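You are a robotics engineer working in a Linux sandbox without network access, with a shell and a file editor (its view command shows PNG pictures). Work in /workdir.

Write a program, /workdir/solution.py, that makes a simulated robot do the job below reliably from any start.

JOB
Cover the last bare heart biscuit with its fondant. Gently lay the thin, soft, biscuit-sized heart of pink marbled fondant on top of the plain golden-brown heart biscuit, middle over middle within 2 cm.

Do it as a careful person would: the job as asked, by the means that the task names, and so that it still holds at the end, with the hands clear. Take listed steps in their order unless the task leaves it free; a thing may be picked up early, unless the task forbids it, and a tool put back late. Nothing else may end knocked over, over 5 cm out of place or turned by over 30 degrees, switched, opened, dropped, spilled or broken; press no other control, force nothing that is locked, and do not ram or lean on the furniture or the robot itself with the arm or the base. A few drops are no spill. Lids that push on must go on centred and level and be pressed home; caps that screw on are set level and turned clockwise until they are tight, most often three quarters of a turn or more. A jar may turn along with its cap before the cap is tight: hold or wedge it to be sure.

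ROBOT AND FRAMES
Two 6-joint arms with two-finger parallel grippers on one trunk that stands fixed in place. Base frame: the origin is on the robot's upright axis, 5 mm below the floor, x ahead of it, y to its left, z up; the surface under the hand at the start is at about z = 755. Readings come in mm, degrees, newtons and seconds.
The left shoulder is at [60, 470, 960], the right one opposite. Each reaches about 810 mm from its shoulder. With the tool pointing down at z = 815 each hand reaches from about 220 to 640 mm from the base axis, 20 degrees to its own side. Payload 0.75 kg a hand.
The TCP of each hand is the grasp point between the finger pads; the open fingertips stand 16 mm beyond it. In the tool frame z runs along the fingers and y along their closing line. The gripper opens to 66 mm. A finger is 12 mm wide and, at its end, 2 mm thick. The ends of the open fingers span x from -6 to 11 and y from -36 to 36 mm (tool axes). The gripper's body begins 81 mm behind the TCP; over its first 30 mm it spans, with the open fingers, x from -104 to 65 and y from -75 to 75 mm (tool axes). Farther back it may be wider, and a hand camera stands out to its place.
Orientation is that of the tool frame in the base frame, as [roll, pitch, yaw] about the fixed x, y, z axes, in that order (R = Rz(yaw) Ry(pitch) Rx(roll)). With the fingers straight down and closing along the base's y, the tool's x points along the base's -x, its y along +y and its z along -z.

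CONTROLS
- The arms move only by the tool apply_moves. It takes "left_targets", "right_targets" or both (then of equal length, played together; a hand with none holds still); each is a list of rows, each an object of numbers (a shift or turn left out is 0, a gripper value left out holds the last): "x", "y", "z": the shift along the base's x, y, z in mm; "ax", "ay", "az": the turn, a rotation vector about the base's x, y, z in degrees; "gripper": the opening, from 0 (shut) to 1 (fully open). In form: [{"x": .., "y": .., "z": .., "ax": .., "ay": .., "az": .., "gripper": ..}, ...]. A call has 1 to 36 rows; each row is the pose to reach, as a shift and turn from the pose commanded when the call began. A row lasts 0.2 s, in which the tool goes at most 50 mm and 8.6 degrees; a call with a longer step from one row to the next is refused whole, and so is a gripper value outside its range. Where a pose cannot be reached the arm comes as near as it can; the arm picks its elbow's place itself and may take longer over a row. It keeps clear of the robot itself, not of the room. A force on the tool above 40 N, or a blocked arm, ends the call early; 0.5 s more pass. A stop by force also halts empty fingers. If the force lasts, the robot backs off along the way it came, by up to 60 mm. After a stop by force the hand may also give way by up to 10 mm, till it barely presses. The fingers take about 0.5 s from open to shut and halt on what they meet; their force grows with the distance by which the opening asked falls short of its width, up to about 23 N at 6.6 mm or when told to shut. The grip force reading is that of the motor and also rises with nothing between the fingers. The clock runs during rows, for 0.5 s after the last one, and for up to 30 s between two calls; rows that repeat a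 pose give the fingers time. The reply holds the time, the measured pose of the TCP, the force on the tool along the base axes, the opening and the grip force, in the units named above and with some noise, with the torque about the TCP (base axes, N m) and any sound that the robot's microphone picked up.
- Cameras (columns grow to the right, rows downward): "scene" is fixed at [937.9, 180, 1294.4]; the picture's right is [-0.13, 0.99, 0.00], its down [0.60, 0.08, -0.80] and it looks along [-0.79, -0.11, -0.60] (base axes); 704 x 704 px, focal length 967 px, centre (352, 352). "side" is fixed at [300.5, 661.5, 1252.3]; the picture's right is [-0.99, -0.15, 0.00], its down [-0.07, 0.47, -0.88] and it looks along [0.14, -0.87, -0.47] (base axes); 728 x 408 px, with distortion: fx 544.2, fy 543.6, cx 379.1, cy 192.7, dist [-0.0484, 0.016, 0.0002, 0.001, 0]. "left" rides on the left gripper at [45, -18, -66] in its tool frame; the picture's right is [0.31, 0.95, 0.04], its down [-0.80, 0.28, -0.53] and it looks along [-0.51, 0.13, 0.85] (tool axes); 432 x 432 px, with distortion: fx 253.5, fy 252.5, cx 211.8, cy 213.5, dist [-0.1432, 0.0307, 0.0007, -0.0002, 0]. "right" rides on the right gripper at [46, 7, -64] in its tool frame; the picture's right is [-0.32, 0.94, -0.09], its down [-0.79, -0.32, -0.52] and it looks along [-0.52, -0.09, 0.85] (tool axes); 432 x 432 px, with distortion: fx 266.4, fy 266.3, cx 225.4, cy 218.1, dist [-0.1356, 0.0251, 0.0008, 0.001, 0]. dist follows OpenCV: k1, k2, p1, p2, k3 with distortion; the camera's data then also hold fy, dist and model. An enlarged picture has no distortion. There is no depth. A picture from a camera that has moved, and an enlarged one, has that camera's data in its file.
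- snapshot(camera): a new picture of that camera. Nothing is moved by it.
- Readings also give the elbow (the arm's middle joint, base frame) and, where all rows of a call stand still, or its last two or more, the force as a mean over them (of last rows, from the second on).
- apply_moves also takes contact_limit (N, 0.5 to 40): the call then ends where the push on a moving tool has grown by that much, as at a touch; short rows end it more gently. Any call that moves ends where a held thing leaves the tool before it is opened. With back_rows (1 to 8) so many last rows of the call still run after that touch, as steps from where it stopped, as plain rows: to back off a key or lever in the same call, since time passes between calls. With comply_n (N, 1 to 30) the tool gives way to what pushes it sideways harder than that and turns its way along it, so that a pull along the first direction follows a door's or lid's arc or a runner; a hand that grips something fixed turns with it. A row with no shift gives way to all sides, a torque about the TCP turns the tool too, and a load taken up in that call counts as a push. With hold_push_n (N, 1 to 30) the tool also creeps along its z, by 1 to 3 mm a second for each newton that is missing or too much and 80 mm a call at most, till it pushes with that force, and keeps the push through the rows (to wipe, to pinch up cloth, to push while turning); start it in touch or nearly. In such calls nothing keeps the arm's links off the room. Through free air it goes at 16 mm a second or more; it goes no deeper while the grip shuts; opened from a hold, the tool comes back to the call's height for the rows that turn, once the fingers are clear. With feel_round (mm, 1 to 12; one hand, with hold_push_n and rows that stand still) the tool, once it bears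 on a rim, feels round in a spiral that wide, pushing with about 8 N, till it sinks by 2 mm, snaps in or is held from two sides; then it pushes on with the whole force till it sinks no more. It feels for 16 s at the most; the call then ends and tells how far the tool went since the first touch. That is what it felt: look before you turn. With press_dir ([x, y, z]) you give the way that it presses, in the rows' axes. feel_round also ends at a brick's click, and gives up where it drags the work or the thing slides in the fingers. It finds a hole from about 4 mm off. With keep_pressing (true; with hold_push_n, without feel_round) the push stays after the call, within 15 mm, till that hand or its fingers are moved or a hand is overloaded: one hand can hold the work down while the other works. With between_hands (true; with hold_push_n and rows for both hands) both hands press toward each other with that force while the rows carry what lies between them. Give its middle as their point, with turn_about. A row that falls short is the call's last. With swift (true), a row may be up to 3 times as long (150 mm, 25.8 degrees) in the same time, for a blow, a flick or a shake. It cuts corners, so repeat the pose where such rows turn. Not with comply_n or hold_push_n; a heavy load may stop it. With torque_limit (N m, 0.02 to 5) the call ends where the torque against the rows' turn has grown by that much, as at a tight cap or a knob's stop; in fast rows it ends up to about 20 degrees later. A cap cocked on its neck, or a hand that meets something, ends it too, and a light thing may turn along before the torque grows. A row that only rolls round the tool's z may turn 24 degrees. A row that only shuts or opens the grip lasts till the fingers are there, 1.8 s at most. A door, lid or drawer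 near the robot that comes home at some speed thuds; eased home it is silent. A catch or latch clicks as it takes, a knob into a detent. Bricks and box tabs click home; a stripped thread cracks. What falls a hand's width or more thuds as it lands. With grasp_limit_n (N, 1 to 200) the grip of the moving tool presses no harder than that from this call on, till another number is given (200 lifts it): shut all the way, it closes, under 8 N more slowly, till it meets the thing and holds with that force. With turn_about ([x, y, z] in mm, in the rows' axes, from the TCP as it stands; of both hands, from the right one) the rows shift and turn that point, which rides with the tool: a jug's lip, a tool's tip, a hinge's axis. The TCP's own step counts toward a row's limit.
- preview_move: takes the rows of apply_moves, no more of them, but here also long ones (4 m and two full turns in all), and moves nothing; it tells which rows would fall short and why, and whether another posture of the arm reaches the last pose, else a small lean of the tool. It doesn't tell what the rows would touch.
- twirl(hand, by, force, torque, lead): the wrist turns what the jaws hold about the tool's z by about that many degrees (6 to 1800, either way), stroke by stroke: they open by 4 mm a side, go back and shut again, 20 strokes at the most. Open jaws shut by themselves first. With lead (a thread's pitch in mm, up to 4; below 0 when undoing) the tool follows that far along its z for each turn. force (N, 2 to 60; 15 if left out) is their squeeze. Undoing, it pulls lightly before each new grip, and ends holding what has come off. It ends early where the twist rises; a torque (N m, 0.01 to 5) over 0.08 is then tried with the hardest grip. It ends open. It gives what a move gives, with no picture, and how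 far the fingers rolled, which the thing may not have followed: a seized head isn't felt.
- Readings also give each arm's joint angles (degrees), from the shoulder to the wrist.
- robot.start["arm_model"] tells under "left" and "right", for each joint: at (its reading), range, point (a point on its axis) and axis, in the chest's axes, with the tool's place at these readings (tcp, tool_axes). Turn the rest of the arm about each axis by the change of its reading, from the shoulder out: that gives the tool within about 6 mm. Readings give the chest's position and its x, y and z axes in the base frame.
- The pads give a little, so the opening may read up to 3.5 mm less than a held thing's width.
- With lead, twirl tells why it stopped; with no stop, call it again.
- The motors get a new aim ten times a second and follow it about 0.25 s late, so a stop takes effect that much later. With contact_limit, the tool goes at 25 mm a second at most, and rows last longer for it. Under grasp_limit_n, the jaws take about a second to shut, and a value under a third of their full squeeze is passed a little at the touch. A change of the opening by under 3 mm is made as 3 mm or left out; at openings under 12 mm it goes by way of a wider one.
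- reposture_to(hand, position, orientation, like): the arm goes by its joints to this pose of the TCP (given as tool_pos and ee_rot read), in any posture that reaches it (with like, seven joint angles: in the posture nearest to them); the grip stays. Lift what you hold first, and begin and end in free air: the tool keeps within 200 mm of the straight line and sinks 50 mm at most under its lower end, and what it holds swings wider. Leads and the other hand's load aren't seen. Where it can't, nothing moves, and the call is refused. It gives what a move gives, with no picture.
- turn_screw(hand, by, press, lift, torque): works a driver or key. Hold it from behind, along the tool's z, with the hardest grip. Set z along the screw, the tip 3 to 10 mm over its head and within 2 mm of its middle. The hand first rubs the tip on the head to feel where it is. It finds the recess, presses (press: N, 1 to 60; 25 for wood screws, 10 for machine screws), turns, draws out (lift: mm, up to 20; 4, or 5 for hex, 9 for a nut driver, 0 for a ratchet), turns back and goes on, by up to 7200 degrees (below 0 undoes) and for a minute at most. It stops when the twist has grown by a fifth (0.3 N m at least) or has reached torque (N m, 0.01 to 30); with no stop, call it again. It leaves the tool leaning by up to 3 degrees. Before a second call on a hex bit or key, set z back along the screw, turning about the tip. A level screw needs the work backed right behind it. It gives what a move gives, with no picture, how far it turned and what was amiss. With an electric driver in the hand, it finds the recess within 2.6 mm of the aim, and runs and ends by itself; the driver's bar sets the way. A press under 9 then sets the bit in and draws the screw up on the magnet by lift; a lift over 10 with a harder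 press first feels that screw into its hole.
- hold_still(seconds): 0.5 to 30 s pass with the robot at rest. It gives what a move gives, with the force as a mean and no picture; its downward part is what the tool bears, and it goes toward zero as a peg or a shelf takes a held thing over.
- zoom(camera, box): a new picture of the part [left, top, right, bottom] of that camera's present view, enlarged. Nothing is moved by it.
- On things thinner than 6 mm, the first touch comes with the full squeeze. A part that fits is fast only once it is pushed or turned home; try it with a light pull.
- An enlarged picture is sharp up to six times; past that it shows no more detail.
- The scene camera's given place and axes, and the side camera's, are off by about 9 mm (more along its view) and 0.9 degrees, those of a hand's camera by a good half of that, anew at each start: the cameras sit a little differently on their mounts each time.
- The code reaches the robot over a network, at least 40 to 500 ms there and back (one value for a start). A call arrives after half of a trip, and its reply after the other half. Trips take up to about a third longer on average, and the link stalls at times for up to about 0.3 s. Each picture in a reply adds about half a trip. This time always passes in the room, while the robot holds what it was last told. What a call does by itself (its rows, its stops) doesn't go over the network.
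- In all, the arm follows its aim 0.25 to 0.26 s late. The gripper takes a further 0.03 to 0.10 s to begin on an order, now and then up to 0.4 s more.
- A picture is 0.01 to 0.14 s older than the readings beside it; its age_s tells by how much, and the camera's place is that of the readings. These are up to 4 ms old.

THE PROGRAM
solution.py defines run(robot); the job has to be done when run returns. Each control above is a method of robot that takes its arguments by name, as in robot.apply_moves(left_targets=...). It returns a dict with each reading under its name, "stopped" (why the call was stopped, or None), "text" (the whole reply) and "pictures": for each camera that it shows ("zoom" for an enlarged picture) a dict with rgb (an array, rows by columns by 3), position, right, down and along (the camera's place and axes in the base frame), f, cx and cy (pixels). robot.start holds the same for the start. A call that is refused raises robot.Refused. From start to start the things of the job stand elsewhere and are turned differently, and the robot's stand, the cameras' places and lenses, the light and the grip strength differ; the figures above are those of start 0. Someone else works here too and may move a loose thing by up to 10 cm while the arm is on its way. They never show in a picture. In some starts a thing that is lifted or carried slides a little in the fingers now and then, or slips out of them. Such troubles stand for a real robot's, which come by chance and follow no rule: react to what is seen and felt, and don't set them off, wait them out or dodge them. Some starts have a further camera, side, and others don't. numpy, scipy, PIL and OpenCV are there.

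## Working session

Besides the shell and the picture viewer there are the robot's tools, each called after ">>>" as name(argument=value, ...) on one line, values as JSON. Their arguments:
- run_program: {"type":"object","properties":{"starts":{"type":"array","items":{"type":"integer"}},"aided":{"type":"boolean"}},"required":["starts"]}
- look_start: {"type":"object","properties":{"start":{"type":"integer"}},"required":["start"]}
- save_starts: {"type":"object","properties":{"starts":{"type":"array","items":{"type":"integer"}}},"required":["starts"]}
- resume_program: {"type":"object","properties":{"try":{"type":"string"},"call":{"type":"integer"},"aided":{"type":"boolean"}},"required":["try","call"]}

Start 0 reads:
clock: 0.0
left_tool_pos: [350.6, 228.7, 1049.3]
left_ee_rot: [179.6, -0.4, -180.0]
left_force: [-0.4, 0.5, -0.5]
left_moment: [-0.04, 0.0, 0.02]
left_width: 66.1
left_gripper_force: 0.0
left_joint angles: [39.7, 3.9, 0.0, 87.3, 0.0, 89.4, 39.6]
left_elbow: [120.6, 419.0, 1254.8]
right_tool_pos: [284.3, -59.4, 956.4]
right_ee_rot: [-179.9, 0.1, -179.9]
right_force: [-0.9, -0.6, -0.5]
right_moment: [0.05, -0.03, 0.02]
right_width: 66.1
right_gripper_force: 0.0
right_joint angles: [61.4, 23.3, 0.0, 77.4, 0.0, 79.3, 61.2]
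right_elbow: [143.1, -318.0, 1212.0]
chest position: [0.1, -0.0, 960.1]
chest axes: [[1.0, 0.0, 0.0], [0.0, 1.0, 0.0], [0.0, 0.0, 1.0]]
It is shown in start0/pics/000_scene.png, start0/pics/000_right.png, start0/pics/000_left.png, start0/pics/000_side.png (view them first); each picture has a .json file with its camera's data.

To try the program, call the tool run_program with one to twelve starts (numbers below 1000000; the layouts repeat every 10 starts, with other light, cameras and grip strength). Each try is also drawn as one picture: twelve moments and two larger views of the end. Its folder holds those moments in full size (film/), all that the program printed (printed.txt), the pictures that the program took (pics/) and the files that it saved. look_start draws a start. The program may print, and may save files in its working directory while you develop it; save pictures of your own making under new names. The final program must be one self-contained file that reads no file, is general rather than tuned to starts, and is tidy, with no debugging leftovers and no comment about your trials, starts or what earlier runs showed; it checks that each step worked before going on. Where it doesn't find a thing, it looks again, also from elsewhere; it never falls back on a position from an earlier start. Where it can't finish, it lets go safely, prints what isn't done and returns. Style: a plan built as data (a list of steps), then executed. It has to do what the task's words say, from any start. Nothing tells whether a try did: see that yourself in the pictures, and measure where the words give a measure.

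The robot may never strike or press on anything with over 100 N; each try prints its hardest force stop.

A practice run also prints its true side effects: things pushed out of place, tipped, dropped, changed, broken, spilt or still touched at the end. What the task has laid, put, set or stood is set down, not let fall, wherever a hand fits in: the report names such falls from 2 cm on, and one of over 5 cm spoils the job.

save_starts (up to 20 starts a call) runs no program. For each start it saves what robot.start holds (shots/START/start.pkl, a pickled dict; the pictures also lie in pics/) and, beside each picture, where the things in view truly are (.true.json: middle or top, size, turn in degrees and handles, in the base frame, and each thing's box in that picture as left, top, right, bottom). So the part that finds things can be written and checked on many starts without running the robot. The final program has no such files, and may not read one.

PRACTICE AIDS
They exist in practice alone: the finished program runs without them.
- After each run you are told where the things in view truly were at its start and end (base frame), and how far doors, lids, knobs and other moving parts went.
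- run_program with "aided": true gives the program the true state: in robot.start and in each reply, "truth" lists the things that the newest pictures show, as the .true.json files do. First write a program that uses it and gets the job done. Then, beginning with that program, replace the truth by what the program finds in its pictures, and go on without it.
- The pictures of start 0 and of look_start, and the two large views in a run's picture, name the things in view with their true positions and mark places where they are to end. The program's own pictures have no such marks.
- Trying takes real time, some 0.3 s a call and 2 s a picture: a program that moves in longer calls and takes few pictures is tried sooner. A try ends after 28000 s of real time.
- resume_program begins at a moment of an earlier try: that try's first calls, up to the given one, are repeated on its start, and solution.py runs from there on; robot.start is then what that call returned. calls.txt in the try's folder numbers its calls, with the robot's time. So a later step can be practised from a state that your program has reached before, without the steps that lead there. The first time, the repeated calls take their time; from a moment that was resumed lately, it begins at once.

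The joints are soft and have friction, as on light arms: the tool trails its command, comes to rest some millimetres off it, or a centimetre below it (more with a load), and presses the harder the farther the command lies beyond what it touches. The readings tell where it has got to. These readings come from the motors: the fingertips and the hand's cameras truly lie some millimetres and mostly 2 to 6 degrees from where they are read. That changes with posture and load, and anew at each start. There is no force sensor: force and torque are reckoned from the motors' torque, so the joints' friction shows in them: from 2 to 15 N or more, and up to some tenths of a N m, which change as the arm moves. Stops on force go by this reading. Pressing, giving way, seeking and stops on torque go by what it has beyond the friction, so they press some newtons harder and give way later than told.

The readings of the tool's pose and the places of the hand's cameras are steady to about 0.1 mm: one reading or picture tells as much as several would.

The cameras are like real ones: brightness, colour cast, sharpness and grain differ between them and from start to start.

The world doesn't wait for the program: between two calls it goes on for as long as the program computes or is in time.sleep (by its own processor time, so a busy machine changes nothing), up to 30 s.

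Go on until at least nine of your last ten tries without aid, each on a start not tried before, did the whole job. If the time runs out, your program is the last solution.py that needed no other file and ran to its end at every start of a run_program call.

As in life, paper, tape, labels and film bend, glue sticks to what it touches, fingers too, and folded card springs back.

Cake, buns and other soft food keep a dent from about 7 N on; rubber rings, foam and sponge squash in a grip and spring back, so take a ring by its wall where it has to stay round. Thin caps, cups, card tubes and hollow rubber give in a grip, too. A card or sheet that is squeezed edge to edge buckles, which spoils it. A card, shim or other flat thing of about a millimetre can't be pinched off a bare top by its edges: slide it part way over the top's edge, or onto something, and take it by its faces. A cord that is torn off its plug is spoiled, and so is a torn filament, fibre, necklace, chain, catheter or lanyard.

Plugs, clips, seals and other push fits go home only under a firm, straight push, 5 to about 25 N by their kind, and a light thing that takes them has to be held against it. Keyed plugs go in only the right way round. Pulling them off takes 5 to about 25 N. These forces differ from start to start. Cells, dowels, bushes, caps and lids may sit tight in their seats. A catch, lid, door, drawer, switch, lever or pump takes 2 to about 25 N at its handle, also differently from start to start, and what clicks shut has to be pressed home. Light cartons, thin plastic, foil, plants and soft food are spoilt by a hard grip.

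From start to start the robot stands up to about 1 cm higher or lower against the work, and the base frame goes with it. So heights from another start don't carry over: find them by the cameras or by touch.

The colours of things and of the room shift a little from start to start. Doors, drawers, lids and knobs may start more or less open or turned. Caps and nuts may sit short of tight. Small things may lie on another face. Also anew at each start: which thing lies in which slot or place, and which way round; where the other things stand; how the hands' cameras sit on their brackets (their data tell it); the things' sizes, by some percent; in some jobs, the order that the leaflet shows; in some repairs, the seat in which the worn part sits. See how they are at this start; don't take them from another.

```bash
cd /workdir; ls -laR . | head -60; for f in start0/pics/*.json; do echo $f; cat $f; echo; done
```

```text
.:
total 16
drwxr-xr-x  4 agent agent 4096 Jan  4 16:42 .
drwxr-xr-x 22 root  root  4096 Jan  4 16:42 ..
drwxr-xr-x  2 agent agent 4096 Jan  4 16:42 pics
drwxr-xr-x  3 agent agent 4096 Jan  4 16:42 start0

./pics:
total 8
drwxr-xr-x 2 agent agent 4096 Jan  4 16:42 .
drwxr-xr-x 4 agent agent 4096 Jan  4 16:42 ..

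./start0:
total 12
drwxr-xr-x 3 agent agent 4096 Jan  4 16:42 .
drwxr-xr-x 4 agent agent 4096 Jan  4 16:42 ..
drwxr-xr-x 2 agent agent 4096 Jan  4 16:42 pics

./start0/pics:
total 1788
drwxr-xr-x 2 agent agent   4096 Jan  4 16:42 .
drwxr-xr-x 3 agent agent   4096 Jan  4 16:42 ..
-rw-r--r-- 1 agent agent    276 Jan  1  1970 000_left.json
-rw-r--r-- 1 agent agent 270690 Jan  1  1970 000_left.png
-rw-r--r-- 1 agent agent    273 Jan  1  1970 000_right.json
-rw-r--r-- 1 agent agent 272701 Jan  1  1970 000_right.png
-rw-r--r-- 1 agent agent    194 Jan  1  1970 000_scene.json
-rw-r--r-- 1 agent agent 780764 Jan  1  1970 000_scene.png
-rw-r--r-- 1 agent agent    270 Jan  1  1970 000_side.json
-rw-r--r-- 1 agent agent 471833 Jan  1  1970 000_side.png
start0/pics/000_left.json
{"position": [306.5, 208.6, 1116.4], "right": [-0.3067, 0.9514, -0.0258], "down": [0.8073, 0.2744, 0.5224], "along": [0.5042, 0.1394, -0.8523], "f": 253.5, "cx": 211.8, "cy": 213.5, "fy": 252.5, "dist": [-0.1432, 0.0307, 0.0007, -0.0002, 0], "model": "radial", "age_s": 0.041}
start0/pics/000_right.json
{"position": [236.9, -51.3, 1021.4], "right": [0.3159, 0.9445, 0.0909], "down": [0.7935, -0.3155, 0.5203], "along": [0.5201, -0.0922, -0.8491], "f": 266.4, "cx": 225.4, "cy": 218.1, "fy": 266.3, "dist": [-0.1356, 0.0251, 0.0008, 0.001, 0], "model": "radial", "age_s": 0.05}
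start0/pics/000_scene.json
{"position": [937.9, 180.0, 1294.4], "right": [-0.1326, 0.9912, 0.0], "down": [0.5976, 0.08, -0.7978], "along": [-0.7907, -0.1058, -0.6029], "f": 967.1, "cx": 352.0, "cy": 352.0, "age_s": 0.031}
start0/pics/000_side.json
{"position": [300.5, 661.5, 1252.3], "right": [-0.988, -0.1542, 0.0], "down": [-0.0726, 0.4654, -0.8821], "along": [0.136, -0.8716, -0.471], "f": 544.2, "cx": 379.1, "cy": 192.7, "fy": 543.6, "dist": [-0.0484, 0.016, 0.0002, 0.001, 0], "model": "radial", "age_s": 0.037}
```

View /workdir/start0/pics/000_scene.png

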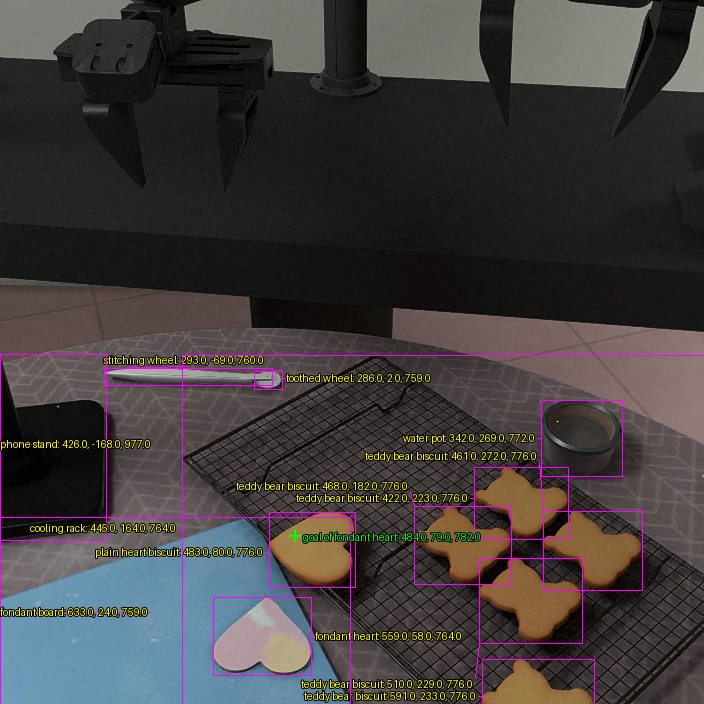

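View /workdir/start0/pics/000_right.png

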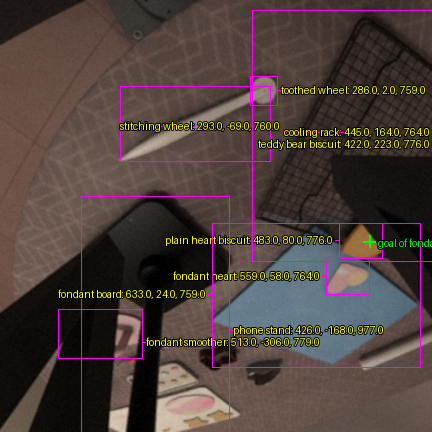

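View /workdir/start0/pics/000_left.png

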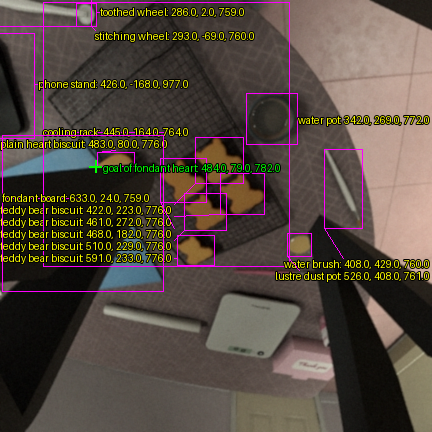

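View /workdir/start0/pics/000_side.png

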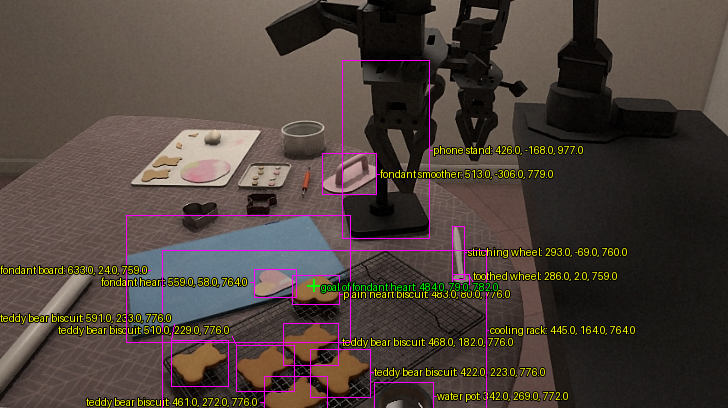

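>>> save_starts(starts=[0,1,2,3,4,5,6,7,8,9,10,11,12,13,14,15,16,17,18,19])

```text
shots/0: start.pkl, pics/000_scene.true.json, pics/000_right.true.json, pics/000_left.true.json, pics/000_side.true.json
shots/1: start.pkl, pics/000_scene.true.json, pics/000_right.true.json, pics/000_left.true.json, pics/000_side.true.json
shots/2: start.pkl, pics/000_scene.true.json, pics/000_right.true.json, pics/000_left.true.json, pics/000_side.true.json
shots/3: start.pkl, pics/000_scene.true.json, pics/000_right.true.json, pics/000_left.true.json, pics/000_side.true.json
shots/4: start.pkl, pics/000_scene.true.json, pics/000_right.true.json, pics/000_left.true.json, pics/000_side.true.json
shots/5: start.pkl, pics/000_scene.true.json, pics/000_right.true.json, pics/000_left.true.json, pics/000_side.true.json
shots/6: start.pkl, pics/000_scene.true.json, pics/000_right.true.json, pics/000_left.true.json, pics/000_side.true.json
shots/7: start.pkl, pics/000_scene.true.json, pics/000_right.true.json, pics/000_left.true.json, pics/000_side.true.json
shots/8: start.pkl, pics/000_scene.true.json, pics/000_right.true.json, pics/000_left.true.json, pics/000_side.true.json
shots/9: start.pkl, pics/000_scene.true.json, pics/000_right.true.json, pics/000_left.true.json, pics/000_side.true.json
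shots/10: start.pkl, pics/000_scene.true.json, pics/000_right.true.json, pics/000_left.true.json, pics/000_side.true.json
shots/11: start.pkl, pics/000_scene.true.json, pics/000_right.true.json, pics/000_left.true.json, pics/000_side.true.json
shots/12: start.pkl, pics/000_scene.true.json, pics/000_right.true.json, pics/000_left.true.json, pics/000_side.true.json
shots/13: start.pkl, pics/000_scene.true.json, pics/000_right.true.json, pics/000_left.true.json, pics/000_side.true.json
shots/14: start.pkl, pics/000_scene.true.json, pics/000_right.true.json, pics/000_left.true.json, pics/000_side.true.json
shots/15: start.pkl, pics/000_scene.true.json, pics/000_right.true.json, pics/000_left.true.json, pics/000_side.true.json
shots/16: start.pkl, pics/000_scene.true.json, pics/000_right.true.json, pics/000_left.true.json, pics/000_side.true.json
shots/17: start.pkl, pics/000_scene.true.json, pics/000_right.true.json, pics/000_left.true.json, pics/000_side.true.json
shots/18: start.pkl, pics/000_scene.true.json, pics/000_right.true.json, pics/000_left.true.json, pics/000_side.true.json
shots/19: start.pkl, pics/000_scene.true.json, pics/000_right.true.json, pics/000_left.true.json, pics/000_side.true.json
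```

```bash
cd /workdir; ls -R shots | head -60; nproc; free -g; python3 -c "import cv2,scipy,numpy,sys; print(cv2.__version__, scipy.__version__, numpy.__version__, sys.version)"; pip list 2>/dev/null | head -60
```

```text
shots:
0
1
10
11
12
13
14
15
16
17
18
19
2
3
4
5
6
7
8
9

shots/0:
pics
start.pkl

shots/0/pics:
000_left.json
000_left.png
000_left.true.json
000_right.json
000_right.png
000_right.true.json
000_scene.json
000_scene.png
000_scene.true.json
000_side.json
000_side.png
000_side.true.json

shots/1:
pics
start.pkl

shots/1/pics:
000_left.json
000_left.png
000_left.true.json
000_right.json
000_right.png
000_right.true.json
000_scene.json
000_scene.png
000_scene.true.json
000_side.json
000_side.png
000_side.true.json

shots/10:
pics
2
               total        used        free      shared  buff/cache   available
Mem:               3           0           3           0           0           3
Swap:              0           0           0
4.12.0 1.16.1 2.3.5 3.13.15 (main, Aug  5 2026, 12:25:43) [GCC 15.3.0]
```

```bash
cd /workdir; cat shots/0/pics/000_scene.true.json; echo; python3 -c "
import pickle
s=pickle.load(open('shots/0/start.pkl','rb'))
for k,v in s.items():
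    if k=='pictures':
        for c,p in v.items(): print(c,{a:(b if a!='rgb' else (b.shape,b.dtype)) for a,b in p.items()})
    else: print(k,repr(v))
"
```

```text
{"time_s": 0.0, "things": [{"name": "fondant heart", "centre": [559.0, 58.0, 764.0], "corners": [[525.0, 52.0, 763.0], [570.0, 28.0, 764.0], [581.0, 76.0, 764.0], [564.0, 90.0, 764.0]], "top_z": 765.0, "box": [213, 597, 311, 675]}, {"name": "plain heart biscuit", "centre": [483.0, 80.0, 776.0], "size": [65.0, 62.0, 6.0], "yaw": -9.0, "tilt": 0, "foot_top_z": [773.0, 779.0], "box": [269, 512, 355, 587]}, {"name": "stitching wheel", "centre": [293.0, -69.0, 760.0], "size": [150.0, 13.0, 10.0], "yaw": -85.0, "tilt": 1, "foot_top_z": [754.0, 766.0], "box": [104, 368, 272, 385]}, {"name": "toothed wheel", "centre": [286.0, 2.0, 759.0], "moves": "turns", "axis": [0.0, 0.01, 1.0], "pivot": [286.0, 2.0, 759.0], "now": -0.0, "shut_open": [0.0, 360.0], "box": [254, 371, 282, 389]}, {"name": "phone stand", "centre": [426.0, -168.0, 977.0], "size": [140.0, 133.0, 443.0], "yaw": 19.0, "tilt": 0, "foot_top_z": [755.0, 1198.0], "box": [0, 354, 106, 540]}, {"name": "teddy bear biscuit", "centre": [422.0, 223.0, 776.0], "size": [69.0, 69.0, 6.0], "yaw": 96.0, "tilt": 0, "foot_top_z": [773.0, 779.0], "box": [474, 467, 568, 539]}, {"name": "water pot", "centre": [342.0, 269.0, 772.0], "size": [62.0, 60.0, 33.0], "yaw": 98.0, "tilt": 0, "foot_top_z": [755.0, 788.0], "box": [541, 400, 622, 476]}, {"name": "teddy bear biscuit", "centre": [461.0, 272.0, 776.0], "size": [68.0, 68.0, 6.0], "yaw": 96.0, "tilt": 0, "foot_top_z": [773.0, 779.0], "box": [543, 511, 642, 590]}, {"name": "cooling rack", "centre": [445.0, 164.0, 764.0], "size": [362.0, 208.0, 18.0], "yaw": 49.0, "tilt": 0, "foot_top_z": [755.0, 773.0], "box": [182, 355, 704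, 704]}, {"name": "teddy bear biscuit", "centre": [468.0, 182.0, 776.0], "size": [68.0, 68.0, 6.0], "yaw": 96.0, "tilt": 0, "foot_top_z": [773.0, 779.0], "box": [414, 506, 511, 584]}, {"name": "teddy bear biscuit", "centre": [510.0, 229.0, 776.0], "size": [68.0, 67.0, 6.0], "yaw": 96.0, "tilt": 0, "foot_top_z": [773.0, 779.0], "box": [479, 558, 582, 643]}, {"name": "water brush", "centre": [408.0, 429.0, 760.0], "size": [164.0, 9.0, 9.0], "yaw": 52.0, "tilt": 0, "foot_top_z": [755.0, 765.0]}, {"name": "teddy bear biscuit", "centre": [591.0, 233.0, 776.0], "size": [67.0, 65.0, 6.0], "yaw": 96.0, "tilt": 0, "foot_top_z": [773.0, 779.0], "box": [482, 659, 594, 704]}, {"name": "lustre dust pot", "centre": [526.0, 408.0, 761.0], "size": [44.0, 44.0, 11.0], "yaw": 152.0, "tilt": 0, "foot_top_z": [755.0, 766.0]}, {"name": "fondant smoother", "centre": [513.0, -306.0, 779.0], "size": [140.0, 76.0, 50.0], "yaw": 62.0, "tilt": 0, "foot_top_z": [754.0, 804.0]}, {"name": "fondant board", "centre": [633.0, 24.0, 759.0], "size": [307.0, 204.0, 7.0], "yaw": 33.0, "tilt": 0, "foot_top_z": [755.0, 762.0], "box": [0, 517, 350, 704]}]}
stopped None
text 'clock: 0.0\nleft_tool_pos: [350.6, 228.7, 1049.3]\nleft_ee_rot: [179.6, -0.4, -180.0]\nleft_force: [-0.4, 0.5, -0.5]\nleft_moment: [-0.04, 0.0, 0.02]\nleft_width: 66.1\nleft_gripper_force: 0.0\nleft_joint angles: [39.7, 3.9, 0.0, 87.3, 0.0, 89.4, 39.6]\nleft_elbow: [120.6, 419.0, 1254.8]\nright_tool_pos: [284.3, -59.4, 956.4]\nright_ee_rot: [-179.9, 0.1, -179.9]\nright_force: [-0.9, -0.6, -0.5]\nright_moment: [0.05, -0.03, 0.02]\nright_width: 66.1\nright_gripper_force: 0.0\nright_joint angles: [61.4, 23.3, 0.0, 77.4, 0.0, 79.3, 61.2]\nright_elbow: [143.1, -318.0, 1212.0]\nchest position: [0.1, -0.0, 960.1]\nchest axes: [[1.0, 0.0, 0.0], [0.0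, 1.0, 0.0], [0.0, 0.0, 1.0]]'
clock 0.0
left_tool_pos [350.6, 228.7, 1049.3]
left_ee_rot [179.6, -0.4, -180.0]
left_force [-0.4, 0.5, -0.5]
left_moment [-0.04, 0.0, 0.02]
left_width 66.1
left_gripper_force 0.0
left_joint angles [39.7, 3.9, 0.0, 87.3, 0.0, 89.4, 39.6]
left_elbow [120.6, 419.0, 1254.8]
right_tool_pos [284.3, -59.4, 956.4]
right_ee_rot [-179.9, 0.1, -179.9]
right_force [-0.9, -0.6, -0.5]
right_moment [0.05, -0.03, 0.02]
right_width 66.1
right_gripper_force 0.0
right_joint angles [61.4, 23.3, 0.0, 77.4, 0.0, 79.3, 61.2]
right_elbow [143.1, -318.0, 1212.0]
chest position [0.1, -0.0, 960.1]
chest axes [[1.0, 0.0, 0.0], [0.0, 1.0, 0.0], [0.0, 0.0, 1.0]]
scene {'position': array([ 937.9,  180. , 1294.4]), 'right': array([-0.1326,  0.9912,  0.    ]), 'down': array([ 0.5976,  0.08  , -0.7978]), 'along': array([-0.7907, -0.1058, -0.6029]), 'f': 967.1, 'cx': 352.0, 'cy': 352.0, 'age_s': 0.031, 'rgb': ((704, 704, 3), dtype('uint8'))}
right {'position': array([ 236.9,  -51.3, 1021.4]), 'right': array([0.3159, 0.9445, 0.0909]), 'down': array([ 0.7935, -0.3155,  0.5203]), 'along': array([ 0.5201, -0.0922, -0.8491]), 'f': 266.4, 'cx': 225.4, 'cy': 218.1, 'fy': 266.3, 'dist': array([-0.1356,  0.0251,  0.0008,  0.001 ,  0.    ]), 'model': 'radial', 'age_s': 0.05, 'rgb': ((432, 432, 3), dtype('uint8'))}
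left {'position': array([ 306.5,  208.6, 1116.4]), 'right': array([-0.3067,  0.9514, -0.0258]), 'down': array([0.8073, 0.2744, 0.5224]), 'along': array([ 0.5042,  0.1394, -0.8523]), 'f': 253.5, 'cx': 211.8, 'cy': 213.5, 'fy': 252.5, 'dist': array([-0.1432,  0.0307,  0.0007, -0.0002,  0.    ]), 'model': 'radial', 'age_s': 0.041, 'rgb': ((432, 432, 3), dtype('uint8'))}
side {'position': array([ 300.5,  661.5, 1252.3]), 'right': array([-0.988 , -0.1542,  0.    ]), 'down': array([-0.0726,  0.4654, -0.8821]), 'along': array([ 0.136 , -0.8716, -0.471 ]), 'f': 544.2, 'cx': 379.1, 'cy': 192.7, 'fy': 543.6, 'dist': array([-0.0484,  0.016 ,  0.0002,  0.001 ,  0.    ]), 'model': 'radial', 'age_s': 0.037, 'rgb': ((408, 728, 3), dtype('uint8'))}
arm_model {'left': {'at': [39.73, 3.89, 0.0, 87.3, -0.04, 89.38, 39.65], 'range': [[-175.0, 175.0], [-104.0, 70.0], [0.0, 0.0], [2.0, 178.0], [-175.0, 175.0], [-105.0, 126.0], [-175.0, 175.0]], 'point': [[60.0, 470.0, -48.1], [60.0, 470.0, 0.0], [60.0, 470.0, 0.0], [121.4, 419.0, 295.3], [275.1, 291.2, 291.1], [352.0, 227.3, 289.0], [351.3, 228.0, 184.3]], 'axis': [[0.0, 0.0, -1.0], [0.6392, 0.769, 0.0], [0.0, 0.0, 0.0], [0.6392, 0.769, 0.0], [-0.7689, 0.6391, 0.0209], [0.6392, 0.769, 0.0008], [0.0073, -0.0071, 0.9999]], 'slides': [False, False, False, False, False, False, False], 'tcp': [350.6, 228.7, 89.3], 'tool_axes': [[-1.0, 0.0007, 0.0065], [0.0007, 1.0, 0.0071], [-0.0065, 0.0071, -1.0]]}, 'right': {'at': [61.36, 23.29, 0.0, 77.43, -0.04, 79.34, 61.2], 'range': [[-175.0, 175.0], [-104.0, 70.0], [0.0, 0.0], [2.0, 178.0], [-175.0, 175.0], [-105.0, 126.0], [-175.0, 175.0]], 'point': [[60.0, -470.0, -48.0], [60.0, -470.0, 0.0], [60.0, -470.0, 0.0], [143.1, -317.9, 252.0], [237.2, -145.4, 214.8], [284.3, -59.2, 196.2], [284.3, -59.3, 91.5]],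 'axis': [[0.0, 0.0, 1.0], [-0.8777, 0.4792, 0.0], [0.0, 0.0, 0.0], [-0.8777, 0.4792, 0.0], [0.4709, 0.8624, -0.186], [-0.8777, 0.4791, -0.0007], [0.0001, -0.0013, -1.0]], 'slides': [False, False, False, False, False, False, False], 'tcp': [284.4, -59.4, -3.5], 'tool_axes': [[-1.0, -0.0022, -0.0009], [-0.0022, 1.0, -0.0013], [0.0009, -0.0013, -1.0]]}}
```

```bash
cd /workdir; mkdir -p dev; cat > dev/mont.py <<'E'
import sys,cv2,numpy as np
def mont(ims,cols,out,scale=1):
    ims=[cv2.resize(i,None,fx=scale,fy=scale,interpolation=cv2.INTER_AREA if scale<1 else cv2.INTER_CUBIC) for i in ims]
    h=max(i.shape[0] for i in ims);w=max(i.shape[1] for i in ims)
    rows=(len(ims)+cols-1)//cols
    M=np.zeros((rows*h,cols*w,3),np.uint8)
    for k,i in enumerate(ims):
        r,c=divmod(k,cols);M[r*h:r*h+i.shape[0],c*w:c*w+i.shape[1]]=i
    cv2.imwrite(out,M)
if __name__=='__main__':
    mont([cv2.imread(f) for f in sys.argv[4:]],int(sys.argv[2]),sys.argv[1],float(sys.argv[3]))
E
python3 dev/mont.py dev/m.png 4 0.7 $(for i in $(seq 0 11); do echo shots/$i/pics/000_scene.png; done)
```

```text
(no output)
```

View /workdir/dev/m.png

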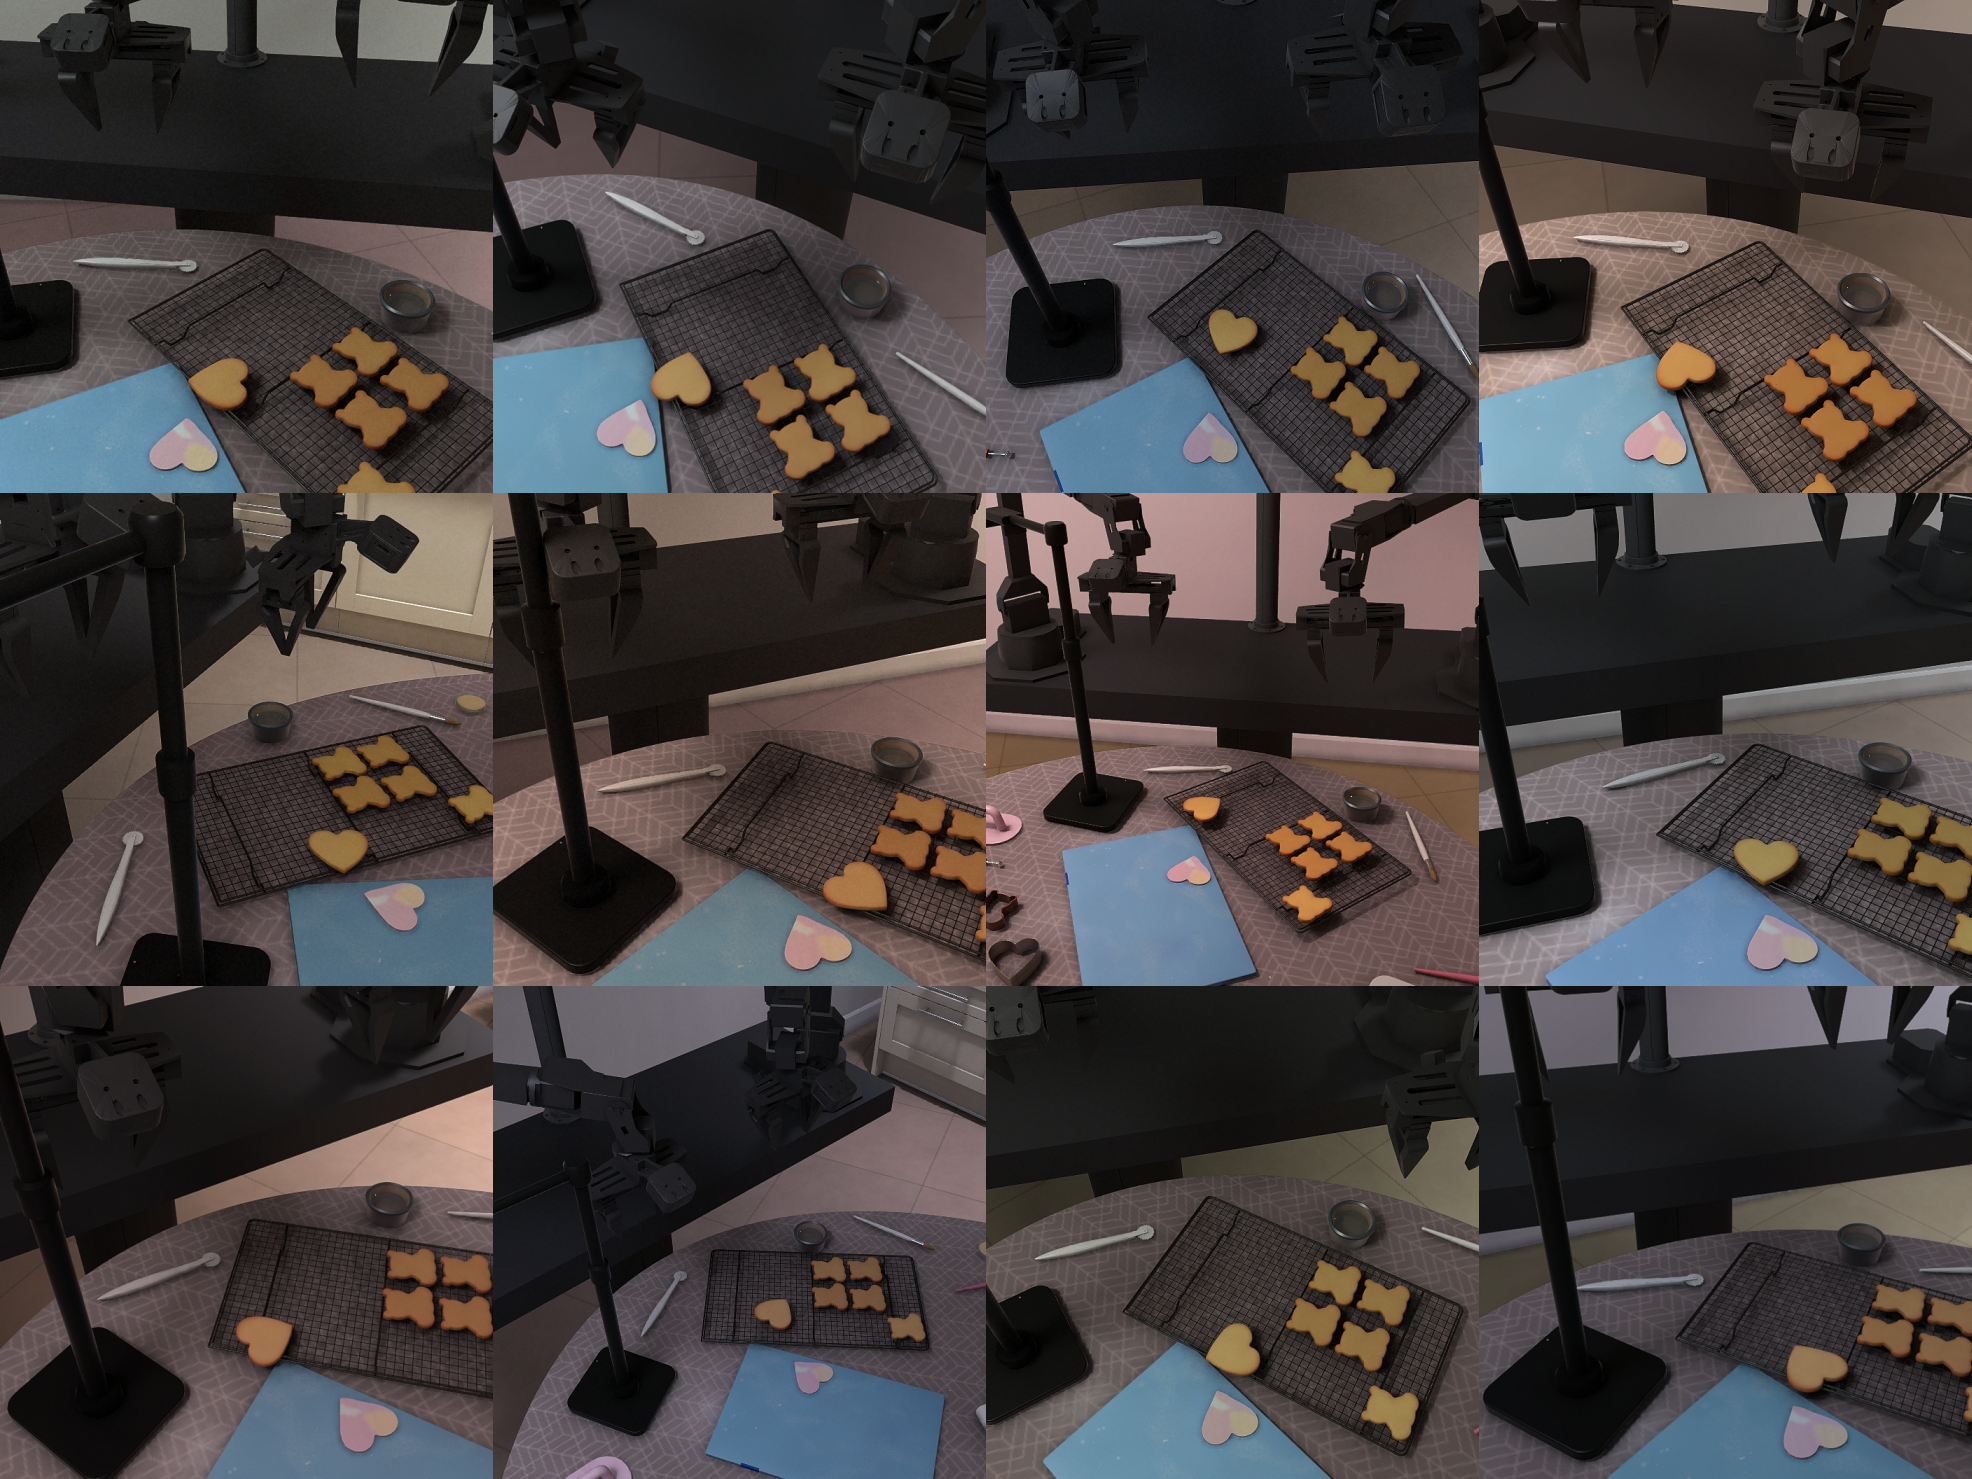

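```bash
cd /workdir; cat > dev/tab.py <<'E'
import json,pickle,glob,sys
for i in sorted(int(p.split('/')[1]) for p in glob.glob('shots/*')):
    s=pickle.load(open(f'shots/{i}/start.pkl','rb'))
    T={}
    for f in glob.glob(f'shots/{i}/pics/*.true.json'):
        for t in json.load(open(f))['things']: T[t['name']]=t
    f=T['fondant heart'];b=T['plain heart biscuit'];bo=T['fondant board'];p=T['phone stand'];r=T['cooling rack']
    print(i,list(s['pictures']),'L',s['left_tool_pos'],s['left_ee_rot'],'R',s['right_tool_pos'])
    print('  F',f['centre'],f.get('corners'),f['top_z'])
    print('  B',b['centre'],b['size'],b['yaw'],b['foot_top_z'],'board',bo['centre'],bo['size'],bo['yaw'],bo['foot_top_z'])
    print('  stand',p['centre'],p['size'],p['yaw'],'rack',r['centre'],r['size'],r['yaw'], 'scene',s['pictures']['scene']['position'],s['pictures']['scene']['f'])
E
python3 dev/tab.py
```

```text
0 ['scene', 'right', 'left', 'side'] L [350.6, 228.7, 1049.3] [179.6, -0.4, -180.0] R [284.3, -59.4, 956.4]
  F [559.0, 58.0, 764.0] [[525.0, 52.0, 763.0], [570.0, 28.0, 764.0], [581.0, 76.0, 764.0], [564.0, 90.0, 764.0]] 765.0
  B [483.0, 80.0, 776.0] [65.0, 62.0, 6.0] -9.0 [773.0, 779.0] board [633.0, 24.0, 759.0] [307.0, 204.0, 7.0] 33.0 [755.0, 762.0]
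  stand [426.0, -168.0, 977.0] [140.0, 133.0, 443.0] 19.0 rack [445.0, 164.0, 764.0] [362.0, 208.0, 18.0] 49.0 scene [ 937.9  180.  1294.4] 967.1
1 ['scene', 'right', 'left', 'side'] L [374.3, 186.2, 1009.7] [179.4, -0.6, 179.9] R [400.0, -120.3, 950.9]
  F [574.0, 1.0, 749.0] [[540.0, -5.0, 748.0], [584.0, -29.0, 749.0], [595.0, 19.0, 749.0], [578.0, 33.0, 749.0]] 750.0
  B [503.0, 31.0, 761.0] [65.0, 62.0, 6.0] -91.0 [758.0, 764.0] board [648.0, -33.0, 743.0] [307.0, 204.0, 7.0] 34.0 [740.0, 747.0]
  stand [452.0, -207.0, 971.0] [145.0, 138.0, 461.0] 45.0 rack [459.0, 106.0, 749.0] [362.0, 208.0, 18.0] 50.0 scene [ 789.2  214.6 1417.4] 967.1Traceback (most recent call last):
  File "/workdir/dev/tab.py", line 7, in <module>
    f=T['fondant heart'];b=T['plain heart biscuit'];bo=T['fondant board'];p=T['phone stand'];r=T['cooling rack']
                                                       ~^^^^^^^^^^^^^^^^^
KeyError: 'fondant board'
```

```bash
cd /workdir; python3 dev/mont.py dev/m.png 4 1 $(for i in $(seq 0 11); do echo shots/$i/pics/000_left.png; done); python3 dev/mont.py dev/m2.png 3 0.85 $(for i in $(seq 0 8); do echo shots/$i/pics/000_side.png; done)
```

```text
(no output)
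```

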